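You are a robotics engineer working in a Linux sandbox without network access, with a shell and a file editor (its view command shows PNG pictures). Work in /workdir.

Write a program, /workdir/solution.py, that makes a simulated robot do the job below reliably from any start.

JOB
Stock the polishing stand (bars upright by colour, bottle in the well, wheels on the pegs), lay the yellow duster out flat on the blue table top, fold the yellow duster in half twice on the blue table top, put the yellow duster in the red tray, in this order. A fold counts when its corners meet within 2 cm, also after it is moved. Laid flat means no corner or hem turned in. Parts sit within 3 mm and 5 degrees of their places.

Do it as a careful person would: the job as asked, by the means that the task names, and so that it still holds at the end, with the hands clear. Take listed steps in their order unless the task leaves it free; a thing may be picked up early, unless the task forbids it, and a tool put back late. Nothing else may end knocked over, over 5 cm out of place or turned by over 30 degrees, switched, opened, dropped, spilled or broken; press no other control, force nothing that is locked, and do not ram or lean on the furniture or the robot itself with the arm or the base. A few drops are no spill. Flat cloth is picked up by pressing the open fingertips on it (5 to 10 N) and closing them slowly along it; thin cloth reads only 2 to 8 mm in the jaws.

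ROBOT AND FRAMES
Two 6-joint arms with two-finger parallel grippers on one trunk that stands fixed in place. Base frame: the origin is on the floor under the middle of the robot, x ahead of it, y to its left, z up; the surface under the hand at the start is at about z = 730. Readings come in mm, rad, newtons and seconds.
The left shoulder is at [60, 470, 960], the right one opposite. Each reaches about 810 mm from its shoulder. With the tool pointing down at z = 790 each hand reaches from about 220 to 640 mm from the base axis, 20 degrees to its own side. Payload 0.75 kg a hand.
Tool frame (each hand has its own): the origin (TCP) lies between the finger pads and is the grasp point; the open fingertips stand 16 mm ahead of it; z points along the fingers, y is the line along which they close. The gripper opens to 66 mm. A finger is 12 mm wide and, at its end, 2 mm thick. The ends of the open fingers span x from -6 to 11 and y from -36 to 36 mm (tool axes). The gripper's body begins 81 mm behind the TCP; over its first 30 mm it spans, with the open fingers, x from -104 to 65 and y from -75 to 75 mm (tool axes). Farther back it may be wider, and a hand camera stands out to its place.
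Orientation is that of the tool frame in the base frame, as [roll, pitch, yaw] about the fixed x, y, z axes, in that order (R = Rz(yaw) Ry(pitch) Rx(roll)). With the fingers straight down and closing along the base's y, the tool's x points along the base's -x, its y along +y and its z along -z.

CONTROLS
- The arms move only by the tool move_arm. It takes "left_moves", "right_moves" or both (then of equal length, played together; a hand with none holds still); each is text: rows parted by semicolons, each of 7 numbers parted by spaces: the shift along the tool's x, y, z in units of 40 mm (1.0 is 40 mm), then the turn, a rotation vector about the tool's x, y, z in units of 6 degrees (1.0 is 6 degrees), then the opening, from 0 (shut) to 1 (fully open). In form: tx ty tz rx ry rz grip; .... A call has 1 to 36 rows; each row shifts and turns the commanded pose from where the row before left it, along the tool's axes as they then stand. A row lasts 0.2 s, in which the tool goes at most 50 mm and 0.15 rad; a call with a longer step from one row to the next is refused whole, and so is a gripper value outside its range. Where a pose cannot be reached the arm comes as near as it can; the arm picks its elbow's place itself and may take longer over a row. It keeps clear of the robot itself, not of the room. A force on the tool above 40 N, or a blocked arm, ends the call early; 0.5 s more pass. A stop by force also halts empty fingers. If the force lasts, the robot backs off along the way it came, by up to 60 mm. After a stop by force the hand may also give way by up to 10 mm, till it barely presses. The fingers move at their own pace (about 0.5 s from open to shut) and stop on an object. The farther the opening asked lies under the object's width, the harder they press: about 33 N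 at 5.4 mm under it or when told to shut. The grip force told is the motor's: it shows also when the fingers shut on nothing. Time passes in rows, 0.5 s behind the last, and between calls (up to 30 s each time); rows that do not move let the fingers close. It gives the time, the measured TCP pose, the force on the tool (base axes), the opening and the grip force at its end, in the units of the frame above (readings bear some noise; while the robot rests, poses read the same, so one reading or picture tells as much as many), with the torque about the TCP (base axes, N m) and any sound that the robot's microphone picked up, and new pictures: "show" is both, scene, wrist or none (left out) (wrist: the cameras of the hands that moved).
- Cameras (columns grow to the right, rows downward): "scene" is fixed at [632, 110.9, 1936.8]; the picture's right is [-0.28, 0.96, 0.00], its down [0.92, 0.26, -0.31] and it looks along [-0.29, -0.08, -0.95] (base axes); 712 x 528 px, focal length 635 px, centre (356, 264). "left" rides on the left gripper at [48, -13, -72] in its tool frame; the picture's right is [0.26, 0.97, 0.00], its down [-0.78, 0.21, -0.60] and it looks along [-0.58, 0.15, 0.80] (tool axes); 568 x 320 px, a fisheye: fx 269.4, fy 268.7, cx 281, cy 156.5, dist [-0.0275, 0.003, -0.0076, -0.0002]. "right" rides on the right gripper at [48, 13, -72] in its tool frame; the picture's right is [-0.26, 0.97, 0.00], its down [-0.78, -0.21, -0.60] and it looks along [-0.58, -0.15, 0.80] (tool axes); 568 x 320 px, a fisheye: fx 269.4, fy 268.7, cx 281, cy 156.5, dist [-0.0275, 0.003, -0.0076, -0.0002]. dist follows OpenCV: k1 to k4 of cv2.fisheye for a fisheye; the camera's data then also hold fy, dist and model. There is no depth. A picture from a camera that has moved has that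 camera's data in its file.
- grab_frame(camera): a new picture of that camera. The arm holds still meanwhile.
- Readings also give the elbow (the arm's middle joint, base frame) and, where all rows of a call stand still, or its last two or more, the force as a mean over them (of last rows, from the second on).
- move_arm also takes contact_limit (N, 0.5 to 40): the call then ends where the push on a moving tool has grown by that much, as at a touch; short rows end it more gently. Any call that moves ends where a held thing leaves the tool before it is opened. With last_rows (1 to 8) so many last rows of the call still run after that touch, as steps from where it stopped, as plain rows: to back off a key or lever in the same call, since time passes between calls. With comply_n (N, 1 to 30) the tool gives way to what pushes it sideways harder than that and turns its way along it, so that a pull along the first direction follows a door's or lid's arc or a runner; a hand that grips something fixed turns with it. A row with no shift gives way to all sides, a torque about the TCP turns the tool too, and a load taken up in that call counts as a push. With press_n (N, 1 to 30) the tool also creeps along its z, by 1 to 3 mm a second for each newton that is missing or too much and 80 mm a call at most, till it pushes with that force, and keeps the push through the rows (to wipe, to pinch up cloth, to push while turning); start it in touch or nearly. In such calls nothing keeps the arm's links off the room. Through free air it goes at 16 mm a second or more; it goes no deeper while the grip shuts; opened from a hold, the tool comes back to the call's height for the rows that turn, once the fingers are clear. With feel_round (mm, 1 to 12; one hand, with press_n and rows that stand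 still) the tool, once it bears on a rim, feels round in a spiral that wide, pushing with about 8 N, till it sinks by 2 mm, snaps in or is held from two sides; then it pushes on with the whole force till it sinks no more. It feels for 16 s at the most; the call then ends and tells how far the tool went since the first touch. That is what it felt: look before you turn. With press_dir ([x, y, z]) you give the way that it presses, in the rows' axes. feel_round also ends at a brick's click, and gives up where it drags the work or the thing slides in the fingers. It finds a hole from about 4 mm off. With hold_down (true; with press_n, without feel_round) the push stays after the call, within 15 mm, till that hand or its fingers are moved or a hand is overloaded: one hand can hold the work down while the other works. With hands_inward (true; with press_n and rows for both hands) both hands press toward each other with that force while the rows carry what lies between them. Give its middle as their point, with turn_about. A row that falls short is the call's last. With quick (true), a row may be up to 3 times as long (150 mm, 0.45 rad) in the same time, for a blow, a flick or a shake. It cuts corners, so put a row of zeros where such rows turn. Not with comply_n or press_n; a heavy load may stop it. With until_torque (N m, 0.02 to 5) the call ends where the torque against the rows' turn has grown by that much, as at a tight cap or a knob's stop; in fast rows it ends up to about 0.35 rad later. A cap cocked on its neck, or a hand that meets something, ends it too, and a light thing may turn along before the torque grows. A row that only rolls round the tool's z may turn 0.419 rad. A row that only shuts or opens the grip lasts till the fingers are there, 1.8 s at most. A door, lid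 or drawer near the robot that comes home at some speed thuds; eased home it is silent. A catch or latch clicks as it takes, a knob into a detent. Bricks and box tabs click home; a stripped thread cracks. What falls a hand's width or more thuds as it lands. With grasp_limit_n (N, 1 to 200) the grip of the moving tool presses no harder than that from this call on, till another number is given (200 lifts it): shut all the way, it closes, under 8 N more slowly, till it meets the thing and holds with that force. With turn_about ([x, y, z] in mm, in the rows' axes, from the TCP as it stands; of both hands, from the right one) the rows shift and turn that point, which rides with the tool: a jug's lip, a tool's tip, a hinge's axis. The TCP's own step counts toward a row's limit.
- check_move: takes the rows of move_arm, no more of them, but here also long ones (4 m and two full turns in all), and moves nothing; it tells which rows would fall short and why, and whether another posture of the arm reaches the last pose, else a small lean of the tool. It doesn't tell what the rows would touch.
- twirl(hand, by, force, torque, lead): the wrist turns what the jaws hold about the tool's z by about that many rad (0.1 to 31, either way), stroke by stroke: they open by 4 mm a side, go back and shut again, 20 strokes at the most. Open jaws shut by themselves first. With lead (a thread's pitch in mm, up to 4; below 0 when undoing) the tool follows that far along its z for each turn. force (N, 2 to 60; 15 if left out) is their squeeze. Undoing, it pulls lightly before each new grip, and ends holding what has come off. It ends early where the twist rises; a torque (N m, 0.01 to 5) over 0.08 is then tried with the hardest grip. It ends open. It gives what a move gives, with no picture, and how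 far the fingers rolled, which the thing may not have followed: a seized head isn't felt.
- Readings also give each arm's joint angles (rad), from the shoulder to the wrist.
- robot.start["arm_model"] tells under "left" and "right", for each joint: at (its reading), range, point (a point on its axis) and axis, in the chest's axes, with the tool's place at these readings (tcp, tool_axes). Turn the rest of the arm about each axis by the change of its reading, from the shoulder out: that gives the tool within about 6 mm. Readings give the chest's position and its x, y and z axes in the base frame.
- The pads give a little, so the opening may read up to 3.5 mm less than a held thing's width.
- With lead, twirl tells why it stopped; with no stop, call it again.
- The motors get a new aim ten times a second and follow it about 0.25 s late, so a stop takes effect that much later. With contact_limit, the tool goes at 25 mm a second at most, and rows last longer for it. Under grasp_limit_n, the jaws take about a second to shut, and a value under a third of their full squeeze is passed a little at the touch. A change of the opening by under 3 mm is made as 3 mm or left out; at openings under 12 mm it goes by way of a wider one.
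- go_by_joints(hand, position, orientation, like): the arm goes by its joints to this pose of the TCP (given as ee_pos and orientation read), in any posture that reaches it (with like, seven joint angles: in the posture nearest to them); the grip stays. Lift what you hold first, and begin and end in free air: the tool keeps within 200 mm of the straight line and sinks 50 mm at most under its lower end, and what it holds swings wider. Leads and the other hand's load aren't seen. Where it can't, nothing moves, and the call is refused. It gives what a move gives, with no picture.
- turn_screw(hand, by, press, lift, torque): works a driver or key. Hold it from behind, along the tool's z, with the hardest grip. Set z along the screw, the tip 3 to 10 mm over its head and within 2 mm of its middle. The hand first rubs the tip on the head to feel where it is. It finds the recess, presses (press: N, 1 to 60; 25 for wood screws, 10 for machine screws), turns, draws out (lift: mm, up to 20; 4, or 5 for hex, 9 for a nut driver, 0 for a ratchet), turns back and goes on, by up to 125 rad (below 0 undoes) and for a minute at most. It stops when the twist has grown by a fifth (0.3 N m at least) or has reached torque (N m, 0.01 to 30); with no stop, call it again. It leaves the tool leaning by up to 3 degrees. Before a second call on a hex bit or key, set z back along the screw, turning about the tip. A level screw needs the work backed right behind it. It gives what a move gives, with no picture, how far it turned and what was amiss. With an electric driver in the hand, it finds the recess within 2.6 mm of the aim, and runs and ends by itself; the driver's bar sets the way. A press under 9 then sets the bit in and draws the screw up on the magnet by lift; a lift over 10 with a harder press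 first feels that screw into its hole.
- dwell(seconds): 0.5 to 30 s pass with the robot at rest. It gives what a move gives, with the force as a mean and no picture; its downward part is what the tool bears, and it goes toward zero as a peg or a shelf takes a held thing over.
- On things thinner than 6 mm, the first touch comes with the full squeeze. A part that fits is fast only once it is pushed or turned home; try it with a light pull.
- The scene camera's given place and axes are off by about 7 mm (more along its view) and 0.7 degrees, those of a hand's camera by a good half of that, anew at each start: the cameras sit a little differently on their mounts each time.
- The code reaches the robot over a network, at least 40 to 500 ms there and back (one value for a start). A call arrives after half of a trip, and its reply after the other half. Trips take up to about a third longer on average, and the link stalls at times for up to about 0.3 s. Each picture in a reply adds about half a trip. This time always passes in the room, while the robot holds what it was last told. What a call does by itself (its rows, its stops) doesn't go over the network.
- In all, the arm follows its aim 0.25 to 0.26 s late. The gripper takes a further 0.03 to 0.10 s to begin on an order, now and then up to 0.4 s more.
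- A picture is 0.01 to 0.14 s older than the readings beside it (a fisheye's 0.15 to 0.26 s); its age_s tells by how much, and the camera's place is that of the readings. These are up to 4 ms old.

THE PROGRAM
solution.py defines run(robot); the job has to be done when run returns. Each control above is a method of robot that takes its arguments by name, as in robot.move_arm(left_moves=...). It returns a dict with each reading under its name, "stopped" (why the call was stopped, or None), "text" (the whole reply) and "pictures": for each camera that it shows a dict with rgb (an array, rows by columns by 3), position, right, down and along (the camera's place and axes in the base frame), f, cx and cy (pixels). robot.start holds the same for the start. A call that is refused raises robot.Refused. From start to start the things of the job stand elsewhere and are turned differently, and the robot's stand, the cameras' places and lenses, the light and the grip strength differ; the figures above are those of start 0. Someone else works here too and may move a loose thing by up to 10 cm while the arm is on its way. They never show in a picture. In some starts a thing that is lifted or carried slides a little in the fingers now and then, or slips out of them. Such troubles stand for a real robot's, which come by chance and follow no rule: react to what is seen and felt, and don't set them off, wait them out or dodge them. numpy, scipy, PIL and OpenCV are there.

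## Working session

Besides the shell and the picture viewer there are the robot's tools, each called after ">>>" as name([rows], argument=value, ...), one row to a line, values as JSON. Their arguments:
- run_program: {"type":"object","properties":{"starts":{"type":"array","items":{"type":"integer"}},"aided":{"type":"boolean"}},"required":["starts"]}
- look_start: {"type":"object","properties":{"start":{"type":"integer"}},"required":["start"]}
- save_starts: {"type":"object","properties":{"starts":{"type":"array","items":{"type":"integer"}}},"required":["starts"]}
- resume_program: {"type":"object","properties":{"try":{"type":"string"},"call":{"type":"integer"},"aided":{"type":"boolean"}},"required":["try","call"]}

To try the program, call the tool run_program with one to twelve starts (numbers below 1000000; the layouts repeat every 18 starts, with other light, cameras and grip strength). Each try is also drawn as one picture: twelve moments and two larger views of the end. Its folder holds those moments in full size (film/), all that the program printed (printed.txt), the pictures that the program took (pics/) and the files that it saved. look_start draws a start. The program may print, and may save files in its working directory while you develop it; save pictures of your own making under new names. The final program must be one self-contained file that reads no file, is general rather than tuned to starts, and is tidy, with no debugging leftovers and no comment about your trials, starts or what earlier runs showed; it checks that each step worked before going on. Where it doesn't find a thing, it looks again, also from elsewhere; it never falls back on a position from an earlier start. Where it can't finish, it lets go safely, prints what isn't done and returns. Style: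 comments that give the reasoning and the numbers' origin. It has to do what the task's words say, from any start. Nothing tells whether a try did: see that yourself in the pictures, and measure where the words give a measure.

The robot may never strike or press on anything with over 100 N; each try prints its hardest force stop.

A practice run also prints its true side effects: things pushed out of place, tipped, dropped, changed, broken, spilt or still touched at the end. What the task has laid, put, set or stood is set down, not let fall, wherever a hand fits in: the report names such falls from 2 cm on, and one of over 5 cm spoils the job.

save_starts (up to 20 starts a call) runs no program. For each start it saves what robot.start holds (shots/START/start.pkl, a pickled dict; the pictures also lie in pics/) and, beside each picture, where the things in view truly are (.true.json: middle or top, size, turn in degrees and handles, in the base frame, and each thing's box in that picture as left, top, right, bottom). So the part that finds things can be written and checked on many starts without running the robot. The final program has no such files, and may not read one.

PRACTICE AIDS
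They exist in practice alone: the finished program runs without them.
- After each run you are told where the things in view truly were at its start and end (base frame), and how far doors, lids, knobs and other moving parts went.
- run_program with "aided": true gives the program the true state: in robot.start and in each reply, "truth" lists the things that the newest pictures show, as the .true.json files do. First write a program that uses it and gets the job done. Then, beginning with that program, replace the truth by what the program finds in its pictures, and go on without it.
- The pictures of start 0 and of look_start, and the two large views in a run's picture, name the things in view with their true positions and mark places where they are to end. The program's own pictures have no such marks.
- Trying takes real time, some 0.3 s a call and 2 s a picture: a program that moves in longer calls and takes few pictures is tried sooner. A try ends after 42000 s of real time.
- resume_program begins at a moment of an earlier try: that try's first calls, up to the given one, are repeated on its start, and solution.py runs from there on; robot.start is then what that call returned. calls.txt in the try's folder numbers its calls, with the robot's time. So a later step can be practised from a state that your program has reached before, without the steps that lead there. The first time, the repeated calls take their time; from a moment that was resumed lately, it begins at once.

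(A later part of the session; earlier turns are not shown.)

```bash
cd /workdir && cat src/55_cloth.py dev/folds.py dev/main_k5.py dev/main_g.py
```

```text
# ---------------------------------------------------------------- seeing the duster

SIDE = 292.0                            # of the square duster, measured in pictures of it lying flat
STEP = 2.0
BLUNT = 10.0                            # a corner that stays so far inside the square is turned in
SHORTEST_HEM = 85.0                     # on less there is no room for both hands


def cross(a, b):
    return a[..., 0] * b[..., 1] - a[..., 1] * b[..., 0]


def meeting(first, second):
    """Where two lines, a point and a direction each, cross."""
    (a, u), (b, v) = first, second
    return a + u * cross(b - a, v) / (cross(u, v) + 1e-9)


class Corner:
    """A point of the outline with the directions of the two borders that leave it."""

    def __init__(self, point, legs, bow, view):
        self.point, self.legs = point, legs
        self.inward = unit(legs[0] + legs[1])
        self.angle = np.arccos(np.clip(legs[0] @ legs[1], -1, 1))
        # How unlike the duster's own corner it is, whose hems run straight and at a right angle: 1 to 2 for those.
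        self.doubt = abs(self.angle - np.pi / 2) / (10 * DEG) + bow / 2
        # Folds make corners too, but mostly blunt ones, and their bulges are unevenly lit.
        grid = np.array([(a, b, 1) for a in range(5, 50, 3) for b in range(5, 50, 3) if a + b < 62], float)
        shade = np.log(view.colours(view.project(grid @ [[*legs[0], 0], [*legs[1], 0], at(point, 2)]), 0.5)[:, :2].mean(1) + 4)
        uneven = np.std(shade - grid @ np.linalg.lstsq(grid, shade, rcond=None)[0])
        self.chance = 1 / (1 + np.exp(max(0.0, self.angle - np.pi / 2) / (10 * DEG)) * (uneven / 0.06) ** 1.6)

    @property
    def clean(self):
        return self.doubt < 3.3

    def inside(self, depth):
        return self.point + depth * self.inward


class Hem:
    """A straight stretch of the outline from a corner on; a whole one ends at the next corner."""

    def __init__(self, start, end, side, whole, chance=1.0, doubt=0.0):
        self.start, self.end, self.whole, self.chance, self.doubt = start, end, whole, chance, doubt
        self.way, self.length = unit(end - start), norm(end - start)
        self.inward = side * left_of(self.way)


class Cloth:
    """The duster's outline on the table, counterclockwise, with a point every STEP mm."""

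    def __init__(self, view, blob, height):
        self.view = view
        contours = cv2.findContours(blob.astype(np.uint8), cv2.RETR_EXTERNAL, cv2.CHAIN_APPROX_NONE)[0]
        pixels = gaussian_filter1d(max(contours, key=len)[:, 0].astype(float), 1.0, axis=0, mode="wrap")
        pixels = self.on_edge(pixels)
        points = view.lift(pixels, height)[:, :2]
        if cross(points, np.roll(points, -1, 0)).sum() < 0:
            points = points[::-1]
        along = np.r_[0, np.cumsum(norm(points - np.roll(points, -1, 0)))]
        self.outline = np.array([np.interp(np.arange(0, along[-1], STEP), along[:-1], axis) for axis in points.T]).T
        self.area = cross(points, np.roll(points, -1, 0)).sum() / 2
        self.middle = view.lift(mask_pixels(blob).mean(0), height)[:2]
        pixels = view.project(np.c_[self.outline, np.full(len(self.outline), TABLE_Z + height)])
        columns, rows = np.rint(pixels).astype(int).T
        self.free = view.shows(pixels) & grown(view.clear, -3)[rows.clip(0, blob.shape[0] - 1),
                                                               columns.clip(0, blob.shape[1] - 1)]

    def on_edge(self, pixels):
        """Move border pixels to where the colour is half way from yellow to its surroundings."""
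        along = unit(np.roll(pixels, -2, 0) - np.roll(pixels, 2, 0))
        normals, offsets = np.c_[-along[:, 1], along[:, 0]], np.arange(-3, 3.1, 0.5)
        yellow = self.view.colours(pixels[:, None] + offsets[:, None] * normals[:, None]) @ (1.0, 0.3, -1.0)
        change = np.diff(yellow, axis=1) ** 2
        shift = change @ (offsets[1:] - 0.25) / (change.sum(1) + 1e-6)
        return pixels + gaussian_filter1d(shift, 1.0, mode="wrap")[:, None] * normals

    def corners(self):
        """The outline's convex bends, sharpest first."""
        points, span = self.outline, int(30 / STEP)
        back, ahead = unit(np.roll(points, span, 0) - points), unit(np.roll(points, -span, 0) - points)
        angles = np.arctan2(cross(ahead, back), np.sum(ahead * back, 1)) % (2 * np.pi)
        found = []
        for k in np.argsort(angles):
            around = np.arange(k - span, k + span + 1) % len(points)
            if angles[k] > 140 * DEG or angles[around].min() < angles[k] or not self.free[around[5:-5]].all():
                continue
            lines, bow = [], 0.0
            for side in (1, -1):
                leg = (k + side * np.arange(int(8 / STEP), int(60 / STEP))) % len(points)
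                leg = points[leg[self.free[leg]]] if self.free[leg].sum() > 8 else points[leg]
                axes = np.linalg.svd(leg - leg.mean(0))[2]
                lines.append((leg.mean(0), axes[0] * np.sign(axes[0] @ (leg.mean(0) - points[k]))))
                bow = max(bow, np.abs((leg - leg.mean(0)) @ axes[1]).max())
            meet = meeting(*lines)
            blunt = norm(meet - points[k])
            found.append(Corner(meet if blunt < 8 else points[k], (lines[0][1], lines[1][1]), max(bow, blunt / 3), self.view))
        return found

    def hems(self):
        """The straight stretches of the outline that begin at a corner."""
        corners, found = [corner for corner in self.corners() if corner.doubt < 4.5], []
        for corner, side in itertools.product(corners, (1, -1)):
            first = np.argmin(norm(self.outline - corner.point))
            indices = (first + side * np.arange(int((SIDE + 24) / STEP))) % len(self.outline)
            run = self.outline[indices] - corner.point
            for k in range(len(run) - 1, int(SHORTEST_HEM / STEP), -1):
                way, length = unit(run[k]), norm(run[k])
                if (np.abs(cross(run[:k], way)).max() < 4 + length / 30 and way @ corner.legs[side < 0] > np.cos(20 * DEG)
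                        and length > SHORTEST_HEM and self.free[indices[:k]].mean() > 0.8):
                    partners = [other for other in corners if norm(other.point - corner.point - run[k]) < 28
                                and norm(other.point - corner.point) > SIDE - 30]
                    if not partners or partners[0].chance < corner.chance:
                        found.append(Hem(corner.point, corner.point + run[k], side, False, corner.chance, corner.doubt))
                    if partners and side > 0:
                        # A fold across the duster has two square corners as well, so a whole hem is less sure.
                        other = partners[0]
                        chance = np.sort([corner.chance, other.chance]) @ (0.3, 0.7) - 0.15
                        found.append(Hem(corner.point, other.point, side, True, chance, max(corner.doubt, other.doubt)))
                    break
        return found

    def rectangle(self):
        """Corners of the rectangle along whose sides most of the outline runs, counterclockwise."""
        points = self.outline[self.free]
        (x, y), size, angle = cv2.minAreaRect(points.astype(np.float32))

        def misses(v):
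            local = np.abs((points - v[:2]) @ rot_z(v[2])[:2, :2])
            return (local - v[3:]).max(1)

        v = least_squares(misses, [x, y, angle * DEG, size[0] / 2, size[1] / 2], loss="cauchy",
                          f_scale=2.0, x_scale=[1, 1, 0.01, 1, 1]).x
        return v[:2] + (v[3:] * [(1, 1), (-1, 1), (-1, -1), (1, -1)]) @ rot_z(v[2])[:2, :2].T

    def frame(self):
        """That rectangle's middle, the direction of its sides that point away from the robot, and its depth and width."""
        corners = self.rectangle()
        sides = np.roll(corners, -1, 0) - corners
        k = np.argmax(unit(sides)[:, 0])
        return corners.mean(0), unit(sides[k]), norm(sides[[k, k - 1]])

    def end(self, way, width, guess, depth):
        """The middle of the duster's last `depth` mm along `way`, and the direction that this end faces.
        The duster is `width` wide there, with its middle about in line with the point `guess`."""
        points = self.outline[self.free]
        front = (points @ way).max(initial=-1e3)
        points = points[points @ way > front - depth]
        if len(points) * STEP < 0.6 * width:
            raise Lost

        def misses(v):
            local = (points - v[:2]) @ rot_z(angle_of(way) + v[2])[:2, :2]
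            return np.r_[softened(np.maximum(local[:, 0], np.abs(local[:, 1]) - width / 2), 2.0), cross(way, v[:2] - guess) / 20]

        starts = [guess + (front - 3 - guess @ way) * way + aside * left_of(way) for aside in (0, -20, 20)]
        v = min((least_squares(misses, [*start, 0.0], x_scale=[1, 1, 0.01]) for start in starts), key=lambda fit: fit.cost).x
        return v[:2], rot_z(angle_of(way) + v[2])[:2, 0]

    def beyond(self, point, way):
        """By how much the border lies past a point near it, along `way`; 0 if that border is hidden."""
        along, aside = ((self.outline[self.free] - point) @ np.c_[way, left_of(way)]).T
        near = (np.abs(along) < 30) & (np.abs(aside) < 62)
        return np.median(along[near]) if near.sum() > 8 else 0.0

    def chord(self, point, way, half_width=12.0):
        """The middle and the length of the cloth's extent along `way` through a point."""
        offsets = self.outline - point
        along = offsets[np.abs(cross(offsets, way)) < half_width] @ way
        if not along.min(initial=0) < 0 < along.max(initial=0):
            raise Lost
        back, front = np.median(along[along < 0]), np.median(along[along > 0])
        return point + (back + front) / 2 * way, front - back

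    def nearest(self, point):
        return self.outline[np.argmin(norm(self.outline - point))]

    def square(self):
        """Whether the whole square shows, its corners perhaps turned in."""
        return np.abs(sides_of(self.rectangle()) - SIDE).max() < 22

    def quad(self):
        """Where the hems would meet if they ran straight on at each corner of that rectangle."""
        corners, meets = self.rectangle(), []
        for k, corner in enumerate(corners):
            lines = []
            for other in corners[[k - 1, k - 3]]:
                way, offsets = unit(other - corner), self.outline - corner
                along, aside = offsets @ way, cross(way, offsets)
                near = (np.abs(aside) < 25) & (along > 30) & (along < 150)
                fit = least_squares(lambda v: v[0] + v[1] * along[near] / 100 - aside[near], [0, 0], loss="cauchy").x if near.any() else (0, 0)
                lines.append((corner + fit[0] * left_of(way), way + fit[1] / 100 * left_of(way)))
            meets.append(meeting(*lines))
        return np.array(meets)

    def shortfalls(self):
        """How far the outline stays from each of those points."""
        return np.array([norm(self.outline - corner).min() for corner in self.quad()])

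    def sides(self):
        """The hems of that square, less what is turned in at their ends."""
        corners, trims = self.quad(), [1.4 * short * (short > BLUNT) for short in self.shortfalls().clip(0, 35)]
        ways = unit(corners - np.roll(corners, 1, 0))
        return [Hem(corners[k - 1] + trims[k - 1] * ways[k], corners[k] - trims[k] * ways[k], 1, True,
                    1 - 0.6 * (trims[k - 1] > 0) - 0.6 * (trims[k] > 0)) for k in range(4)]

    def flat(self, blunt):
        return (self.area > 0.96 * SIDE ** 2 and np.abs(sides_of(self.rectangle()) - SIDE).max() < 14
                and self.shortfalls().max() < blunt)

    def folded(self, length):
        """Whether the outline is a neat rectangle, half the duster's side by `length`. A fold's bend takes up to 5 mm,
        and layers that miss each other by 2 cm add 1 cm or more."""
        size = np.sort(self.frame()[2])
        excess = size - (SIDE / 2, length)
        return -11 < excess.min() and excess.max() < 10 and self.area > 0.93 * size.prod() and self.shortfalls().max() < 18


def sides_of(corners):
    return norm(corners - np.roll(corners, -1, 0))


def cloth_in(view, height=2.0):
    """The duster as a picture shows it, taken to lie so high over the table; None if it doesn't show."""
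    # The arms are known only roughly by their poses. Better, all that is neither duster nor table hides something.
    known, view.clear = view.clear, np.ones_like(view.clear)
    yellow, (u, v) = view.painted("yellow"), (view.chroma - view.reference).transpose(2, 0, 1)
    view.clear = known | grown(grown(yellow | (v - u > -0.2) & (view.light > 22), 2), -2)
    found = blobs(grown(grown(yellow, 2), -2), 300)
    return Cloth(view, found[0], height) if found else None
def rel(w, tag):
    w.release(); cloth = w.duster(); report(w, tag, cloth); return cloth
def G(**k): globals().update(k)
def peek(w, tag):
    if hasattr(w, 'rig'):
        w.rig.snap(); print('  ', tag, w.rig.s.corners().astype(int).tolist()); return
    if K.get('wrist'): w.look(w.right)
    w.look(); cloth_truth(w, tag); note('jaws', w.left.width, w.right.width)
def survey(w, cloth, tag='', high=110):
    middle, ahead, size = cloth.frame(); a = w.left; ns = []
    for k, (x, y) in enumerate(((45, 15), (45, -20), (45, -55))):
        pose = tips_at(at(middle + x * ahead + y * left_of(ahead), high), angle_of(ahead), -0 * DEG)
        w.fly(a, pose, opening=66) if not k else w.go(a, pose)
        ns.append(w.look(a).number)
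    note('SURVEY', tag, ns)
def f2(w, c, tray=True, **k):
    K.update(k); w.swivel(c); c = rel(w, 'turned'); w.fold_second(c); c = rel(w, 'f2')
    if tray: w.face_tray(c); c = rel(w, 'faced'); w.even_out(c); c = rel(w, 'evened'); w.into_tray(c); c = rel(w, 'tray')
    return c
def tc(w, tag):
    w.look(); t = true(w, 'yellow duster')[0]; c = np.array(t['own_corners']) - (0, 0, 730)
    d = norm(c[:, None] - c); 
    note(tag, 'TC', c.astype(int).tolist(), 'top %d' % (t['top_z'] - 730), 'd', np.round([d[0, 2], d[1, 3]]) if d[d > 0].min() > 120 else np.round(np.unique(d[(d > 0) & (d < 120)])[-2:])); return c
def stretch(w, c, k, extra=10, force=3):
    q = c.quad(); ends = sorted(q[[k, k - 2]], key=lambda p: -p[1]); paths = {}
    pull = (SIDE * 2 ** .5 - norm(ends[0] - ends[1])) / 2 + extra
    for arm, end in zip(w.arms, ends):
        out = unit(end - q.mean(0)); spots = [at(end + (s - 45) * out, 0) for s in np.linspace(0, pull, 5)]
        paths[arm] = max(([tips_at(spot, bearing(arm, spot), lean * DEG) for spot in spots] for lean in (0, 8, -8, 16, -16, 24, -24, 32, 40)), key=lambda path: min(0.06, *map(arm.room, path)))
        note('stretch', pull, min(map(arm.room, paths[arm])))
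        w.touch(arm, paths[arm][0], 0, force)
    w.play({arm: [pose.moved(arm.pose.p + arm.slack - path[0].p) for pose in path[1:]] for arm, path in paths.items()}, pressing=True)
    tc(w, 'taut')
    w.play({arm: line(arm.pose, arm.pose.raised(30), 6) for arm in w.arms}); w.let_go(*w.arms); tc(w, 'stretched')

def tug(w, c, k, pull=14, force=3):
    q = c.quad(); arm = w.left
    for end in q[[k, k - 2]]:
        out = unit(end - q.mean(0)); spots = [at(end + (s - 45) * out, 0) for s in np.linspace(0, pull, 5)]
        path = max(([tips_at(spot, bearing(arm, spot), lean * DEG) for spot in spots] for lean in (0, 8, -8, 16, -16, 24, -24, 32, 40)), key=lambda path: min(0.06, *map(arm.room, path)))
        w.touch(arm, path[0], 0, force)
        w.play({arm: [pose.moved(arm.pose.p + arm.slack - path[0].p) for pose in path[1:]]}, pressing=True)
        w.go(arm, arm.pose.raised(30), speed=6); w.let_go(arm); tc(w, 'tugged')
def chain(w, c, **k):
    K.update(k, spy=True); w.fold_first(c); c = rel(w, 'f1'); w.swivel(c); c = rel(w, 'turned'); w.fold_second(c); c = rel(w, 'f2')
    w.face_tray(c); c = rel(w, 'faced'); w.into_tray(c); c = rel(w, 'tray')
def feel(w, c, spots=((-18,-18),(6,6),(12,12),(18,18),(26,26),(40,40),(60,60),(40,6),(40,12),(40,20),(6,40),(12,40),(20,40),(40,40),(-18,-18))):
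    m, ahead, size = c.frame(); u, v = -w.lead[0] * ahead, -left_of(ahead); corner = m + size[0] / 2 * u + size[1] / 2 * v
    arm = w.left; heading = angle_of(u - v); heading = bearing(arm, corner) + wrap(heading - bearing(arm, corner), np.pi)
    P = lambda s, z: tips_at(at(corner - s[0] * u - s[1] * v, z), heading)
    w.fly(arm, P(spots[0], 70), opening=0); w.go(arm, P(spots[0], 30)); out = []; last = spots[0]
    for s in spots:
        w.play({arm: [P(last, 15), P(last, 32), P(s, 32), P(s, 32), P(s, 16), P(s, 6), P(s, 0), P(s, -4), P(s, -4)]}, pressing=True); last = s
        out.append('%s %.1f' % (str(s).replace(' ', ''), tips(arm)[2] - 730))
    w.go(arm, P(last, 80)); note('FEEL', *out)
def chain(w, c, **k):
    K.update(k, spy=True); w.fold_first(c); c = rel(w, 'f1'); w.swivel(c); c = rel(w, 'turned'); w.fold_second(c); c = rel(w, 'f2')
    feel(w, c); c = rel(w, 'felt')
    w.face_tray(c); c = rel(w, 'faced'); w.into_tray(c); c = rel(w, 'tray')

def ch(w, c, **k):
    K.update(k, spy=False); w.fold_first(c); c = rel(w, 'f1'); w.swivel(c); c = rel(w, 'turned'); K['spy'] = True; w.fold_second(c); return rel(w, 'f2')
def run(robot):
    w = restore(Folder, robot, resumed(robot))
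    try:
        job = queued(); cloth = rel(w, 'start')
        exec(job, globals(), dict(w=w, c=cloth))
    except Exception:
        note(traceback.format_exc())
import resource
PEEK = True
LIMIT = 62 * 60
_next = Spreader.next_move
def _limited(self, cloth, done):
    if time.time() - _STATE['w0'] > LIMIT: raise Failed('time')
    return _next(self, cloth, done)
Spreader.next_move = _limited
_stow = Folder.fold_and_stow
def _random(self, cloth):
    rng = np.random.default_rng()
    K.update(span=int(rng.choice([44, 50])), off=int(rng.choice([0, 2])), low=26, tension=int(rng.choice([-3, 2])), spy=True)
    note('PARAMS', K['span'], K['off'], K['tension'])
    return _stow(self, cloth)
Folder.fold_and_stow = _random
def run(robot):
    path = resumed(robot)
    w = restore(Folder, robot, path) if path else Folder(Spy(robot))
    try:
        if not path:
            w.calibrate(); w.find_tray(w.look()); note('STOCKED', see_to_stand(w)); checkpoint(w)
        note('bed', w.bed, 'RSS', resource.getrusage(0).ru_maxrss // 1024)
        w.moves_left = 200
        while time.time() - _STATE['w0'] < LIMIT - 12 * 60:
            note('DUSTER', see_to_duster(w))
        note('STAND', see_to_stand(w), 'RSS', resource.getrusage(0).ru_maxrss // 1024)
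    except Exception:
        note(traceback.format_exc())
```

```bash
cd /workdir && grep -n "^def " dev/folds_old3.py && sed -n '/^def hands_path/,/^def [a-z]/p' dev/folds_old3.py && sed -n '/^def f2n/,/^def [a-eg-z]/p' dev/folds_old3.py | head -80; cat dev/debug.py dev/exp.py | head -150
```

```text
1:def rel(w, tag):
3:def G(**k): globals().update(k)
4:def peek(w, tag):
8:def lay_points(end, way, hang, low=9):
11:def f1c(w, cloth, pitch=0, speed=14, sweep=60, drop=0.86, x=330, quick=False, pre=0, high=25, low=9):
24:def glide(w, arm, stations, speed=14, hold=True):
32:def survey(w, cloth, tag='', high=110):
39:def straddle(w, arm, edge, inward, span=60., out=7., thickness=2.4):
49:def f2u(w, cloth, span=60., out=7., aside=0., dx=6., H=112., ya=0., over=8., top=45., land=35., low=18., speed=13, comb=30., spy=False):
69:def hands_path(arm, stations, speed):
80:def f2n(w, cloth, span=40., depth=10., inset=12., R=132., far=35., over=0., dx=0., speed=16, spy=False, low=12, h0=90):
91:def rehang(w, cloth, span=44., depth=11., inset=13., oinset=13., tension=4., hang=124., sweep=60., speed=20, low=12, spy=False, x=SPINE_X, high=28):
108:def page_path(l, O, ahead, far=45, R=132, lead=0, lean=0, pitch=0, elead=0, elean=0, epitch=0, over=0, speed=20, late=0, tug=0, back=0, low=12):
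115:def f2o(w, cloth, span=40., depth=10., inset=10., spy=False, **k):
125:def from_here(arm, path, rows=5):
131:def f12(w, cloth, spy=False, **k):
143:def tc(w): return np.array(true(w, 'yellow duster')[0]['own_corners']) - (0, 0, 730)
144:def pk(w, tag, org, ahead):
147:def set_on(w, spot, along, span, force, thick=7, high=45):
152:def shear(w, spot, vec, span=0, force=4, along=None, speed=4):
158:def exp1(w, c):
168:def ruck2(w, cloth, P):
183:def h2(w, cloth, **k):
210:def wide(w, cloth, **k):
237:def turn_strip(w, cloth, to, goal, rate=0.08, force=4, off=0, span=66., spy=False):
247:def h3(w, cloth, toward=(0, 1), **k):
283:def both(w, cloth, toward=(0, 1), **k):
301:def hang2(w, **k):
def hands_path(arm, stations, speed):
    """stations: point, heading, tilt toward +x, tilt toward -y (deg)"""
    R = arm.pose.R; h = heading_of(arm.pose); v = rotvec(R @ hand_turn(h).T) / DEG
    h = stations[0][1] + wrap(h - stations[0][1] * DEG) / DEG
    rows = paced([(*tips(arm), h, -v[1], -v[0]), *((*p, *a) for p, *a in stations)], speed)[1:]
    out = []
    for r in rows:
        R = rot(np.array([-r[5], -r[4], 0]) * DEG) @ hand_turn(r[3] * DEG); out.append(Pose(r[:3] - R @ PINCH, R))
    room = min(arm.room(p) for p in out)
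    if room < 0.01: note('ROOM', room, np.argmin([arm.room(p) for p in out]), len(out))
    return out
def f2n(w, cloth, span=40., depth=10., inset=12., R=132., far=35., over=0., dx=0., speed=16, spy=False, low=12, h0=90):
def f2n(w, cloth, span=40., depth=10., inset=12., R=132., far=35., over=0., dx=0., speed=16, spy=False, low=12, h0=90):
    arm, (middle, ahead, size) = w.left, cloth.frame(); left = left_of(ahead); h = angle_of(ahead) / DEG
    O, length = cloth.chord(middle - (size[0] / 2 - 25) * ahead, left, 12); O = O - (25 - depth) * ahead; L = length / 2 - inset
    w.pinch(arm, tips_at(at(O + L * left, 0), (h + h0) * DEG), span)
    if spy: peek(w, 'held')
    def S(a, r): return at(O + r * np.cos(a * DEG) * left + r * np.sin(a * DEG) * np.sin(far * DEG) * ahead, r * np.sin(a * DEG) * np.cos(far * DEG)), h + h0 - a, 5, 15 * a / 180
    w.bear({arm: hands_path(arm, [S(a, R) for a in (20, 45, 70, 90)], speed)})
    if spy: peek(w, 'apex')
    w.bear({arm: hands_path(arm, [S(a, R) for a in (115, 140, 162)] + [(at(O - (L + over) * left + dx * ahead, low), h + h0 - 180, 5, 15)], speed)})
    if spy: peek(w, 'down')
    w.let_go(arm); w.spine = O - depth * ahead, ahead
def rehang(w, cloth, span=44., depth=11., inset=13., oinset=13., tension=4., hang=124., sweep=60., speed=20, low=12, spy=False, x=SPINE_X, high=28):
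import pickle, time, traceback
np.set_printoptions(suppress=True, precision=1, linewidth=220)
_OUT = open('out.txt', 'w')
_STATE = {'n': 0, 't': 0, 'log': [], 'w0': time.time()}
def note(*words):
    print('[%d %.0fs %.0fw]' % (_STATE['n'], _STATE['t'], time.time() - _STATE['w0']), *[('%.2f' % w if isinstance(w, float) else w) for w in words], file=_OUT, flush=True)
class Spy:
    def __init__(s, robot): s.r = robot; s.start = robot.start; s.Refused = robot.Refused; s.truth = robot.start.get('truth')
    def __getattr__(s, name):
        def call(**k):
            r = getattr(s.r, name)(**k); _STATE['n'] += 1; _STATE['t'] = r.get('time', _STATE['t'])
            if r.get('truth'): s.truth = r['truth']
            s.last = r
            if r.get('stopped'): note('STOP', r['stopped'][:70])
            ex = [l for l in r['text'].split('\n') if not l.startswith(('time', 'left_', 'right_', 'chest', 'left joints', 'right joints', 'taken', 'stopped', 'stops so far'))]
            if ex: note('TEXT', ' / '.join(ex)[:200])
            return r
        return call
_look = World.look
def _spy_look(self, arm=None):
    v = _look(self, arm)
    d = dict(rgb=v.rgb.astype(np.uint8), lens=v.lens.__dict__, p=v.pose.p, R=v.pose.R, clear=np.packbits(v.clear), ref=v.reference, name=arm.name if arm else 'scene',
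             truth=getattr(self.robot, 'truth', None), hands={a.name: (a.pose.p, a.pose.R, a.width) for a in self.arms}, given={k: self.given[k] + self.errors[k] for k in ('stand', 'table') if k in self.given})
    pickle.dump(d, open('v%03d.pkl' % _STATE['n'], 'wb'))
    v.number = _STATE['n']
    return v
World.look = _spy_look
def save_world(w, f='world.pkl'):
    pickle.dump(dict(errors=w.errors, given={k: (v.p, v.R) if isinstance(v, Pose) else v for k, v in w.given.items()}, refs=w.references), open(f, 'wb'))
class _P(pickle.Pickler):
    def persistent_id(s, o):
        if isinstance(o, Pose): return ('Pose', o.p, o.R)
        if isinstance(o, Part): return ('Part', o.colour, o.pose.p, o.pose.R)
        if isinstance(o, Arm): return ('Arm', o.name)
        if isinstance(o, (View, Matches, Spy)): return ('none',)
        return None
def checkpoint(w, tag=''):
    note('CHECKPOINT', tag)
    d = {k: v for k, v in w.__dict__.items() if k not in ('robot', 'sightings', 'left', 'right', 'arms')}
    _P(open('ck%03d.pkl' % _STATE['n'], 'wb')).dump(dict(w=d, arms={a.name: a.__dict__ for a in w.arms}, n=_STATE['n'], truth=w.robot.truth))
def restore(cls, robot, path):
    w = cls.__new__(cls); w.robot = Spy(robot); w.left = Arm.__new__(Arm); w.right = Arm.__new__(Arm); w.arms = (w.left, w.right); w.sightings = []
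    class U(pickle.Unpickler):
        def persistent_load(s, i): return Pose(i[1], i[2]) if i[0] == 'Pose' else getattr(w, i[1]) if i[0] == 'Arm' else Part(i[1], Pose(i[2], i[3])) if i[0] == 'Part' else None
    d = U(open(path, 'rb')).load(); w.__dict__.update(d['w'])
    for k, v in d['arms'].items(): getattr(w, k).__dict__.update(v)
    _STATE['n'] = d['n']
    if not w.robot.truth: w.robot.truth = d['truth']
    return w
def resumed(robot):
    """The checkpoint, of those named in dev/resume.txt, that fits the state in which this run begins."""
    if robot.start['time'] < 0.5: return None
    class U(pickle.Unpickler):
        def persistent_load(s, i): return i
    def miss(path):
        d = U(open(path, 'rb')).load()
        return sum(norm(d['arms'][n]['read_pose'][1] - robot.start[n + '_ee_pos']) for n in ('left', 'right'))
    paths = ['/workdir/runs/' + l.strip() for l in open('/workdir/dev/resume.txt') if l.strip()]
    best = min(paths, key=miss); note('resumed', best, miss(best))
    return best
def true(w, name): return [t for t in (w.robot.truth or []) if t['name'] == name]
def cloth_truth(w, tag=''):
    if tag in ('tent', 'sheet', 'laid') or tag.endswith('!'): w.look()
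    t = true(w, 'yellow duster')
    if not t: note(tag, 'no cloth truth'); return None
    c = np.array(t[0]['own_corners']); c[:, 2] -= 730
    note(tag, 'CLOTH', c.astype(int).tolist(), 'top', t[0]['top_z'] - 730, 'open', t[0].get('lies_open'))
    return c
def report(w, tag, cloth, ok=None):
    t = true(w, 'yellow duster'); m, ahead, size = cloth.frame()
    words = [np.round(size), 'short %d' % cloth.shortfalls().max(), 'fill %.3f' % (cloth.area / size.prod()), round(angle_of(ahead) / DEG), ok]
    if t:
        t = t[0]; c = np.array(t['own_corners']) - (0, 0, 730)
        local = np.c_[(c[:, :2] - m) @ np.array([ahead, left_of(ahead)]).T, c[:, 2]]
        gaps = [(round(norm(c[i] - c[j])), round(norm((c[i] - c[j])[:2]))) for i in range(4) for j in range(i) if norm(c[i] - c[j]) < 120]
        words = [np.round(local).astype(int).tolist(), 'top', round(t['top_z'] - 730), 'GAP', gaps if len(gaps) < 3 else np.max(gaps, 0)] + words
    note('=', tag, *words); checkpoint(w)
    if ok and PEEK and tag == 'even_out':
        a = w.right; corner = m - size[0] / 2 * ahead - size[1] / 2 * left_of(ahead); ns = []; cols = w.obstacles()
        for back, z in ((45, 14), (5, 26)):
            way = rot_z(55 * DEG)[:2, 0]; pose = tips_at(at(corner - back * way, z), 55 * DEG, 36 * DEG)
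            if a.room(pose) > 0.02 and cols.clearance(pose(hand_points(66))) > 8:
                w.fly(a, pose.raised(40), opening=66); w.go(a, pose); ns.append(w.look(a).number); w.go(a, pose.raised(100))
        note('SURVEY', tag, ns); w.park()
PEEK = False
def queued():
    lines = open('/workdir/dev/queue.txt').read().strip().split('\n')
    open('/workdir/dev/queue.txt', 'w').write('\n'.join(lines[1:]) + '\n'); note('JOB', lines[0]); return lines[0]
```

```bash
cd /workdir && cp dev/folds.py dev/folds_old4.py && cp src/80_fold.py dev/old_80_fold_152.py && cat >> dev/folds.py <<'EOF'
def hands_path(arm, stations, speed):
    """stations: point, heading, tilt toward +x, tilt toward -y (deg)"""
    R = arm.pose.R; h = heading_of(arm.pose); v = rotvec(R @ hand_turn(h).T) / DEG
    h = stations[0][1] + wrap(h - stations[0][1] * DEG) / DEG
    rows = paced([(*tips(arm), h, -v[1], -v[0]), *((*p, *a) for p, *a in stations)], speed)[1:]
    out = []
    for r in rows:
        R = rot(np.array([-r[5], -r[4], 0]) * DEG) @ hand_turn(r[3] * DEG); out.append(Pose(r[:3] - R @ PINCH, R))
    room = min(arm.room(p) for p in out)
    if room < 0.01: note('ROOM', room, np.argmin([arm.room(p) for p in out]), len(out))
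    return out
def f2n(w, cloth, span=40., depth=10., inset=12., R=132., far=35., over=0., dx=0., speed=16, spy=False, low=12, h0=90):
    arm, (middle, ahead, size) = w.left, cloth.frame(); left = left_of(ahead); h = angle_of(ahead) / DEG
    O, length = cloth.chord(middle - (size[0] / 2 - 25) * ahead, left, 12); O = O - (25 - depth) * ahead; L = length / 2 - inset
    w.pinch(arm, tips_at(at(O + L * left, 0), (h + h0) * DEG), span)
    if spy: peek(w, 'held')
    def S(a, r): return at(O + r * np.cos(a * DEG) * left + r * np.sin(a * DEG) * np.sin(far * DEG) * ahead, r * np.sin(a * DEG) * np.cos(far * DEG)), h + h0 - a, 5, 15 * a / 180
    w.bear({arm: hands_path(arm, [S(a, R) for a in (20, 45, 70, 90)], speed)})
    if spy: peek(w, 'apex')
    w.bear({arm: hands_path(arm, [S(a, R) for a in (115, 140, 162)] + [(at(O - (L + over) * left + dx * ahead, low), h + h0 - 180, 5, 15)], speed)})
    if spy: peek(w, 'down')
    w.let_go(arm); w.spine = O - depth * ahead, ahead
def drag(w, start, vec, force=3, thick=0, span=0):
    arm = w.left; spots = [at(start + s * vec, thick) for s in np.linspace(0, 1, int(norm(vec) / 5) + 1)]
    path = max(([tips_at(spot, bearing(arm, spot), lean * DEG) for spot in spots] for lean in (0, 8, -8, 16, -16, 24, -24, 32, 40)), key=lambda path: min(0.06, *map(arm.room, path)))
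    w.touch(arm, path[0], span, force)
    w.play({arm: [pose.moved(arm.pose.p + arm.slack - path[0].p) for pose in path[1:]]}, pressing=True)
    w.go(arm, arm.pose.raised(30), speed=6); w.let_go(arm)
def ctug(w, c, inside=60, pull=25, **k):
    m, ahead, size = c.frame(); C = m + size[0] / 2 * ahead - size[1] / 2 * left_of(ahead); out = unit(C - m)
    drag(w, C - inside * out, pull * out, thick=6, **k)
EOF
grep -n "JOB" runs/126*/out.txt runs/129*/out.txt runs/128*/out.txt runs/152*/out.txt; cat dev/o.sh; cat b.sh; cat src/10_arm.py
```

```text
runs/126_start64/out.txt:2:[271 0s 0w] JOB f2n(w,c,spy=True); c=rel(w,'f2n')
runs/129_start64/out.txt:2:[255 0s 722w] JOB w.fold_across(c); c=rel(w,'f1'); f2n(w,c,over=4); c=rel(w,'f2n'); rehang(w,c,spy=True); c=rel(w,'re'); rehang(w,c); c=rel(w,'re')
runs/128_start64/out.txt:2:[271 0s 0w] JOB f2n(w,c,far=30,R=138,over=8,dx=-4,speed=26,span=34,depth=8); c=rel(w,'f2n')
runs/152_start89/out.txt:2:[359 0s 0w] JOB tug(w,c,0,20); c=rel(w,'s'); ch(w,c,way=-1,wrist=True)
#!/bin/sh
cd /workdir; date +%H:%M; for d in $(ls -d runs/* | tail -${1:-1}); do echo $d; grep -v -E 'CHECKPOINT|pressed|resumed|= start|swivel|gaps|scoop|SLIDE|tugged' $d/out.txt | sed -E 's/ [0-9]+s [0-9]+w\]//; s/, /,/g; s/ open [0-9.]+//; s/CLOTH //' | cut -c1-190; done
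#!/bin/sh
cat dev/exp.py dev/folds.py dev/$1.py > /tmp/main.py && python3 build.py /tmp/main.py
# ---------------------------------------------------------------- arms

ROW_MM, ROW_RAD = 48.0, 0.145           # just under what a row may do


class Arm:
    """One arm. Its joint angles are taken in the right arm's sense and always with the elbow up."""

    def __init__(self, name, start):
        self.name = name
        model = start["arm_model"][name]
        points, chest = np.array(model["point"]), np.array([0.0, 0.0, start["chest position"][2]])
        upper = points[3] - points[1]
        self.shoulder = points[1] + chest
        self.upper, self.fore = norm(upper), norm(points[5] - points[3])
        self.hand = norm(np.array(model["tcp"]) - points[5])
        self.crook = np.arctan2(norm(upper[:2]), upper[2]) - model["at"][1]
        ranges = np.delete(np.array(model["range"]), 2, axis=0)
        # Stay off the joints' ends, off the stretched elbow and off the straight wrist.
        self.low = np.maximum(ranges[:, 0] + 0.08, [-9, -9, self.crook + 0.27, -2.0, 0.2, -9])
        self.high = np.minimum(ranges[:, 1] - 0.06, [9, 9, 2.75, 2.0, 9, 9])
        self.offset = np.zeros(6)       # true joint angles less their readings, found by calibration
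        self.side = np.zeros(6)         # the way each joint last moved, -1 to 1
        self.slack = np.zeros(3)        # how far the aim lies inside what the hand presses on
        self.aim_R = DOWN.copy()        # rows are given in the commanded axes; they start straight down
        self.opening = FULL_OPEN
        self.read(start)

    def read(self, reply):
        turn = Rotation.from_euler("xyz", reply[self.name + "_orientation"]).as_matrix()
        self.read_pose = Pose(reply[self.name + "_ee_pos"], turn)
        self.read_q = self.solve(self.read_pose)
        self.width = reply[self.name + "_width"]
        self.force = np.array(reply[self.name + "_contact_force"])

    @property
    def q(self):
        return self.read_q + self.offset

    @property
    def pose(self):
        return self.forward(self.q)

    def joints_at(self, q):
        """Elbow and wrist."""
        heading = rot_z(q[0])
        elbow = self.shoulder + heading @ rot_y(q[1] + self.crook)[:, 2] * self.upper
        return elbow, elbow + heading @ rot_y(q[1] + q[2])[:, 2] * self.fore

    def forward(self, q):
        R = rot_z(q[0]) @ rot_y(q[1] + q[2]) @ rot_z(q[3]) @ rot_y(q[4]) @ rot_z(q[5])
        return Pose(self.joints_at(q)[1] + self.hand * R[:, 2], R)

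    def solve(self, pose):
        """Joint angles for a tool pose; beyond its reach the arm comes out stretched."""
        w = pose.p - self.hand * pose.R[:, 2] - self.shoulder
        cos_bend = (w @ w - self.upper ** 2 - self.fore ** 2) / (2 * self.upper * self.fore)
        bend = np.arccos(np.clip(cos_bend, -1, 1))
        slope = np.arctan2(np.hypot(w[0], w[1]), w[2])
        slope -= np.arctan2(self.fore * np.sin(bend), self.upper + self.fore * np.cos(bend))
        heading = np.arctan2(w[1], w[0])
        M = (rot_z(heading) @ rot_y(slope + bend)).T @ pose.R
        return np.array([heading, slope - self.crook, bend + self.crook, np.arctan2(M[1, 2], M[0, 2]),
                         np.arccos(np.clip(M[2, 2], -1, 1)), np.arctan2(M[2, 1], -M[2, 0])])

    def room(self, pose):
        """How far the joint nearest to its limit stays off it; below zero the pose is out of reach."""
        q = self.solve(pose)
        return min((q - self.low).min(), (self.high - q).min())

    def play(self, q):
        """How far friction leaves each joint behind its aim: half the gap between the step responses
        in the two directions. It grows with the load, so at the shoulder with the wrist's reach."""
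        reach = norm((self.joints_at(q)[1] - self.shoulder)[:2])
        return np.array([2.2, 2.5 + 0.028 * reach, 4.0, 2.0, 2.0, 1.0]) * 1e-3

    def aims(self, path):
        """Poses to command so that the true hand runs through `path`, friction allowed for."""
        last, side = self.q, self.side.copy()
        poses, sides = [self.forward(self.read_q + self.play(last) * side).moved(self.slack)], [side]
        for pose in path:
            q = np.clip(self.solve(pose), self.low - 0.05, self.high + 0.05)
            side = np.clip(side + (q - last) / 1e-3, -1, 1)     # a step of 2 mrad counts as a reversal
            poses.append(self.forward(q - self.offset + self.play(q) * side))
            sides.append(side)
            last = q
        return poses, sides

    def swing(self, goal, here=None, speed=34.0):
        """A path through free air: the TCP on a straight line, the wrist unwinding as its joints must."""
        here = here or self.pose
        q0, q1 = self.solve(here), self.solve(goal)

        def along(part):
            by_joints = self.forward(q0 + part * (q1 - q0))
            return Pose(here.p + part * (goal.p - here.p), by_joints.R)

        steps = [along(part) for part in np.linspace(0, 1, 9)]
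        if min(self.room(pose) for pose in steps[1:-1]) < min(0.0, self.room(here)):
            def along(part):
                return self.forward(q0 + part * (q1 - q0))
            steps = [along(part) for part in np.linspace(0, 1, 9)]
        return [along(part) for part in eased(rows_needed(steps, speed))]


def rows_needed(poses, speed):
    pairs = list(zip(poses, poses[1:]))
    return max(sum(norm(b.p - a.p) for a, b in pairs) / speed,
               sum(norm(rotvec(b.R @ a.R.T)) for a, b in pairs) / 0.11)


def eased(rows):
    """Fractions of a way that takes `rows` rows at full speed, with a soft start and stop."""
    count = int(np.ceil(rows + (1.5 if rows > 1 else 0.5)))
    index = np.arange(count) + 0.5
    pace = np.minimum(1.0, np.minimum(index, count - index) / 1.5)
    return np.cumsum(pace) / pace.sum()


def line(start, goal, speed=30.0):
    """A straight path, `speed` mm a row at the most."""
    return [start.toward(goal, part) for part in eased(rows_needed([start, goal], speed))]


def through(poses, speed=30.0):
    return [pose for a, b in zip(poses, poses[1:]) for pose in line(a, b, speed)]


class Mover:
    """Plays paths of true tool poses on the robot."""

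    def __init__(self, robot):
        self.robot = robot
        self.left, self.right = Arm("left", robot.start), Arm("right", robot.start)
        self.arms = (self.left, self.right)

    def other(self, arm):
        return self.left if arm is self.right else self.right

    def play(self, paths, openings=None, pressing=False, **options):
        """Run {arm: poses}. `openings` gives an arm one width, or one for each pose.

        With `pressing` the path ends against something. Returns why the robot stopped, or None.
        """
        count = max(len(path) for path in paths.values())
        tracks = {}
        for arm, path in paths.items():
            widths = list(np.atleast_1d((openings or {}).get(arm, arm.opening)))
            widths += widths[-1:] * (count - len(widths))
            tracks[arm] = (*arm.aims(list(path) + [path[-1]] * (count - len(path))), widths)
        rows = {arm: [] for arm in paths}
        for i in range(count):
            pieces = max(max(norm(aims[i + 1].p - aims[i].p) / ROW_MM,
                             norm(rotvec(aims[i + 1].R @ aims[i].R.T)) / ROW_RAD)
                         for aims, _, _ in tracks.values())
            pieces = int(pieces / (3 if options.get("quick") else 1)) + 1
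            for arm, (aims, sides, widths) in tracks.items():
                step = ((aims[i + 1].p - aims[i].p) / pieces, rotvec(aims[i + 1].R @ aims[i].R.T) / pieces)
                rows[arm] += [(*step, widths[i], sides[i + 1])] * pieces
        stopped = None
        for first in range(0, len(next(iter(rows.values()))), 36):
            stopped = self.send({arm: rows[arm][first:first + 36] for arm in paths}, options)
            if stopped:
                break
        for arm, path in paths.items():
            short = path[-1].p[2] - arm.pose.p[2]
            arm.slack = min(0.0, short) * UP if pressing and not stopped else np.zeros(3)
        return stopped

    def send(self, rows, options):
        texts, turns = {}, {}
        for arm, steps in rows.items():
            R, lines, turns[arm] = arm.aim_R, [], []
            for shift, turn, width, _ in steps:
                numbers = [*(R.T @ shift / 40), *(R.T @ turn / (6 * DEG)), np.clip(width / FULL_OPEN, 0, 1)]
                lines.append(" ".join("%.5f" % number for number in numbers))
                R = rot(turn) @ R
                turns[arm].append(R)
            texts[arm.name + "_moves"] = ";".join(lines)
        reply = self.robot.move_arm(**texts, **options)
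        for arm in self.arms:
            arm.read(reply)
        for arm, steps in rows.items():
            done = -1
            if reply["stopped"]:
                words = reply["stopped"].replace(":", " ").replace(",", " ").split()
                numbers = [int(b) for a, b in zip(words, words[1:]) if a == "row" and b.isdigit()]
                done = min(numbers[0], len(steps)) - 1 if numbers else -1
            arm.aim_R, arm.opening, arm.side = turns[arm][done], steps[done][2], steps[done][3]
            if norm(rotvec(arm.aim_R @ arm.read_pose.R.T)) > 5 * DEG:
                arm.aim_R = arm.read_pose.R     # the robot has taken its aim back to where it stands
        return reply["stopped"]

    def go(self, arm, *goals, speed=30.0, opening=None, **options):
        """Straight lines through the goals."""
        openings = None if opening is None else {arm: opening}
        return self.play({arm: through([arm.pose, *goals], speed)}, openings, **options)

    def hold_still(self, openings, rows=1, **options):
        """Rows without motion, in which the fingers go to {arm: width, or one width for each row}."""
        steps = {arm: [(np.zeros(3), np.zeros(3), width, arm.side) for width in np.resize(widths, rows)]
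                 for arm, widths in openings.items()}
        return self.send(steps, options)

    def press(self, arm, force, way):
        """Creep straight down, by about `way` mm, till the hand pushes with `force`."""
        rows = min(36, int(max(0.0, way) / 3.2) + 4)        # through the air it creeps 16 mm a second
        self.play({arm: [arm.pose.raised(-1.5)] * rows}, pressing=True,
                  press_n=force, press_dir=list(arm.aim_R.T @ -UP))

    def settle(self, goals, within=1.2, tries=3):
        """Correct what friction has left between the hands and their goals."""
        for _ in range(tries):
            off = {arm: [goal] for arm, goal in goals.items()
                   if norm((arm.pose.p - goal.p) * [1, 1, 0.5]) > within}
            if not off:
                return
            self.play(off)
```

```bash
cd /workdir && cat > dev/queue.txt <<'EOF'
tug(w,c,0,20); c=rel(w,'s'); w.fold_first(c); c=rel(w,'f1'); f2n(w,c,over=4,spy=True); c=rel(w,'f2n'); ctug(w,c); c=rel(w,'ct'); ctug(w,c,45,25); c=rel(w,'ct'); w.into_tray(c); c=rel(w,'tray')
EOF
./b.sh main_k5
```

```text
(no output)
```

>>> resume_program(try="142_start89", call=359, aided=true)

```text
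start 89: the program ran to its end; ended at 1136 s after 83 calls; force stops 0; side effects: none; picture: runs/153_start89/film.png
truly, at the start (base frame, mm): compound bar middle [407.0, -51.0, 766.0], turned -80.0 degrees; compound bar middle [421.0, -119.0, 766.0], turned -76.0 degrees; compound bar middle [377.0, 6.0, 766.0], turned -104.0 degrees; felt wheel middle [392.0, 130.0, 739.0], turned 67.0 degrees; felt wheel middle [311.0, -42.0, 739.0], turned -116.0 degrees; felt wheel middle [343.0, -187.0, 739.0], turned 129.0 degrees; polish bottle middle [435.0, -208.0, 770.0], turned -18.0 degrees; yellow duster middle [508.0, 230.0, 747.0], its own corners [[535.0, 212.0, 731.0], [530.0, 92.0, 731.0], [436.0, 222.0, 767.0], [556.0, 347.0, 731.0]], 30% lying open; blue table top top [492.0, 230.0, 730.0], turned 90.0 degrees; red tray top [450.0, 525.0, 734.0], turned 90.0 degrees; red tray middle [450.0, 525.0, 742.0], turned -90.0 degrees
truly, at the end (base frame, mm): compound bar middle [561.0, 9.0, 774.0], turned -90.0 degrees; compound bar middle [562.0, -51.0, 774.0], turned -90.0 degrees; compound bar middle [562.0, -112.0, 774.0], turned -89.0 degrees; felt wheel middle [500.0, -79.0, 747.0], turned 28.0 degrees; felt wheel middle [500.0, 4.0, 747.0], turned -77.0 degrees; felt wheel middle [500.0, -164.0, 747.0], turned 98.0 degrees; polish bottle middle [561.0, -180.0, 778.0], turned -14.0 degrees; yellow duster middle [458.0, 513.0, 739.0], its own corners [[527.0, 461.0, 741.0], [490.0, 492.0, 743.0], [530.0, 444.0, 740.0], [530.0, 441.0, 736.0]], 26% lying open; blue table top top [492.0, 230.0, 730.0], turned 90.0 degrees; red tray top [450.0, 525.0, 734.0], turned 90.0 degrees; brown spares box left back ear middle [322.0, -645.0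, 731.0], turned to 0.0 degrees (shut 90.0, open 0.0); brown spares box left lid wing middle [332.0, -535.0, 731.0], turned to 0.0 degrees (shut 90.0, open 0.0); brown spares box left side middle [322.0, -757.0, 731.0], turned to 0.0 degrees (shut 90.0, open 0.0); brown spares box back wall middle [428.0, -645.0, 731.0], turned to -0.0 degrees (shut 90.0, open 0.0); brown spares box lid middle [428.0, -538.0, 731.0], turned to 0.0 degrees (shut 90.0, open 0.0); brown spares box middle [428.0, -757.0, 731.0], turned 0.0 degrees
truly, parts that move: brown spares box left back ear turns from 90 (shut) to 0 (open) degrees: 0 at the start, 0 to 0 on the way, 0 at the end; brown spares box left lid wing turns from 90 (shut) to 0 (open) degrees: 0 at the start, 0 to 0 on the way, 0 at the end; brown spares box left side turns from 90 (shut) to 0 (open) degrees: 0 at the start, 0 to 0 on the way, 0 at the end; brown spares box back wall turns from 90 (shut) to 0 (open) degrees: -0 at the start, -0 to -0 on the way, -0 at the end; brown spares box lid turns from 90 (shut) to 0 (open) degrees: 0 at the start, 0 to 0 on the way, 0 at the end
```

```bash
cd /workdir && dev/o.sh
```

```text
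08:06
runs/153_start89
[359 JOB tug(w,c,0,20); c=rel(w,'s'); w.fold_first(c); c=rel(w,'f1'); f2n(w,c,over=4,spy=True); c=rel(w,'f2n'); ctug(w,c); c=rel(w,'ct'); ctug(w,c,45,25); c=rel(w,'ct'); w.into_tray(c); c=re
[380 = s [[-151,152,1],[131,144,19],[144,-143,1],[-149,-142,2]] top 19 GAP [] [294. 295.] short 11 fill 0.997 0 None
[389 pinched both 2.20 2.20
[398 = f1 [[64,154,2],[59,143,21],[68,-145,6],[63,-143,1]] top 21 GAP [(23,12),(7,5)] [149. 299.] short 6 fill 0.993 0 None
[403 pinched left [ 3.7 -0.   3.1] [-2.6 -0.1  8.4] 5.60
[404 held [[435,384,3],[430,374,21],[445,87,6],[440,90,1]] top 21.00
[404 jaws 5.60 50.40
[406 apex [[453,240,1],[429,253,4],[445,87,6],[440,89,1]] top 113.00
[406 jaws 2.30 50.40
[408 down [[433,82,6],[392,124,13],[434,73,5],[430,76,1]] top 26.00
[408 jaws 2.20 50.40
[412 = f2n [[69,-62,7],[30,-18,13],[69,-71,5],[66,-68,1]] top 25 GAP [67 66] [149. 151.] short 7 fill 0.996 2 None
[422 = ct [[70,-64,5],[29,-21,8],[69,-72,4],[66,-70,1]] top 21 GAP [65 65] [149. 151.] short 7 fill 0.997 2 None
[432 = ct [[63,-53,3],[30,-20,9],[60,-64,3],[61,-64,1]] top 21 GAP [55 54] [149. 150.] short 14 fill 0.984 0 None
[437 held 2.20
[442 = tray [[68,-50,11],[33,-17,13],[70,-67,10],[70,-70,6]] top 25 GAP [65 65] [147. 151.] short 9 fill 0.997 3 None
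```

```bash
cd /workdir && python3 - <<'EOF'
import re
s=open('dev/folds.py').read()
a=s.index('def f2n('); b=s.index('def drag(')
s=s[:a]+'''def f2n(w, cloth, side=1, span=40., depth=10., inset=12., R=132., far=35., over=0., dx=0., speed=16, spy=False, low=12, h0=90):
    arm, (middle, ahead, size) = w.left, cloth.frame(); left = side * left_of(ahead); h = angle_of(ahead) / DEG; w.side = side
    O, length = cloth.chord(middle - (size[0] / 2 - 25) * ahead, left, 12); O = O - (25 - depth) * ahead; L = length / 2 - inset
    w.pinch(arm, tips_at(at(O + L * left, 0), (h + side * h0) * DEG), span)
    if spy: peek(w, 'held')
    def S(a, r): return at(O + r * np.cos(a * DEG) * left + r * np.sin(a * DEG) * np.sin(far * DEG) * ahead, r * np.sin(a * DEG) * np.cos(far * DEG)), h + side * (h0 - a), 5, side * 15 * a / 180
    w.bear({arm: hands_path(arm, [S(a, R) for a in (20, 45, 70, 90)], speed)})
    if spy: peek(w, 'apex')
    if spy > 1:
        for a in (115, 140):
            w.bear({arm: hands_path(arm, [S(a, R)], speed)}); peek(w, 'a%d' % a)
    w.bear({arm: hands_path(arm, [S(a, R) for a in (115, 140, 162)[2 * (spy > 1):]] + [(at(O - (L + over) * left + dx * ahead, low), h + side * (h0 - 180), 5, side * 15)], speed)})
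    if spy: peek(w, 'down')
    w.let_go(arm); w.spine = O - depth * ahead, ahead
'''+s[b:]
s=s.replace("C = m + size[0] / 2 * ahead - size[1] / 2 * left_of(ahead)","C = m + size[0] / 2 * ahead - w.side * size[1] / 2 * left_of(ahead)")
s+='''def cun(w, c, inside=70, lead=60):
    m, ahead, size = c.frame(); C = m + size[0] / 2 * ahead - w.side * size[1] / 2 * left_of(ahead); out = unit(C - m)
    w.unroll(C - inside * out, out, lead, 7)
'''
open('dev/folds.py','w').write(s)
EOF
cat > dev/queue.txt <<'EOF'
tug(w,c,0,20); c=rel(w,'s'); w.fold_first(c); c=rel(w,'f1'); f2n(w,c,-1,over=4,spy=2); c=rel(w,'f2n'); cun(w,c); c=rel(w,'un'); ctug(w,c,45,25); c=rel(w,'ct')
EOF
./b.sh main_k5; ls sim; wc -l sim/*.py
```

```text
MUJOCO_LOG.TXT
a.txt
an.py
b.txt
cl.py
cl_mj.py
e0.py
e1.py
e2.py
e3.py
e4.py
e5.py
err1.txt
err2.txt
j1.log
j1.py
j10.log
j10.py
j11.log
j11.py
j12.py
j13.py
j2.log
j2.py
j3.log
j3.py
j4.log
j4.py
j5.log
j5.py
j5a.log
j6.log
j6.py
j7.log
j7.py
j8.log
j8.py
j9.log
j9.py
q1.py
q2.py
rig.py
st
sweep.py
   11 sim/an.py
  115 sim/cl.py
   96 sim/cl_mj.py
    5 sim/e0.py
    7 sim/e1.py
    9 sim/e2.py
   10 sim/e3.py
   12 sim/e4.py
    9 sim/e5.py
    3 sim/j1.py
   21 sim/j10.py
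   33 sim/j11.py
   14 sim/j12.py
   14 sim/j13.py
    4 sim/j2.py
    8 sim/j3.py
    8 sim/j4.py
   16 sim/j5.py
   19 sim/j6.py
    5 sim/j7.py
    3 sim/j8.py
    3 sim/j9.py
   35 sim/q1.py
   29 sim/q2.py
   85 sim/rig.py
   25 sim/sweep.py
  599 total
```

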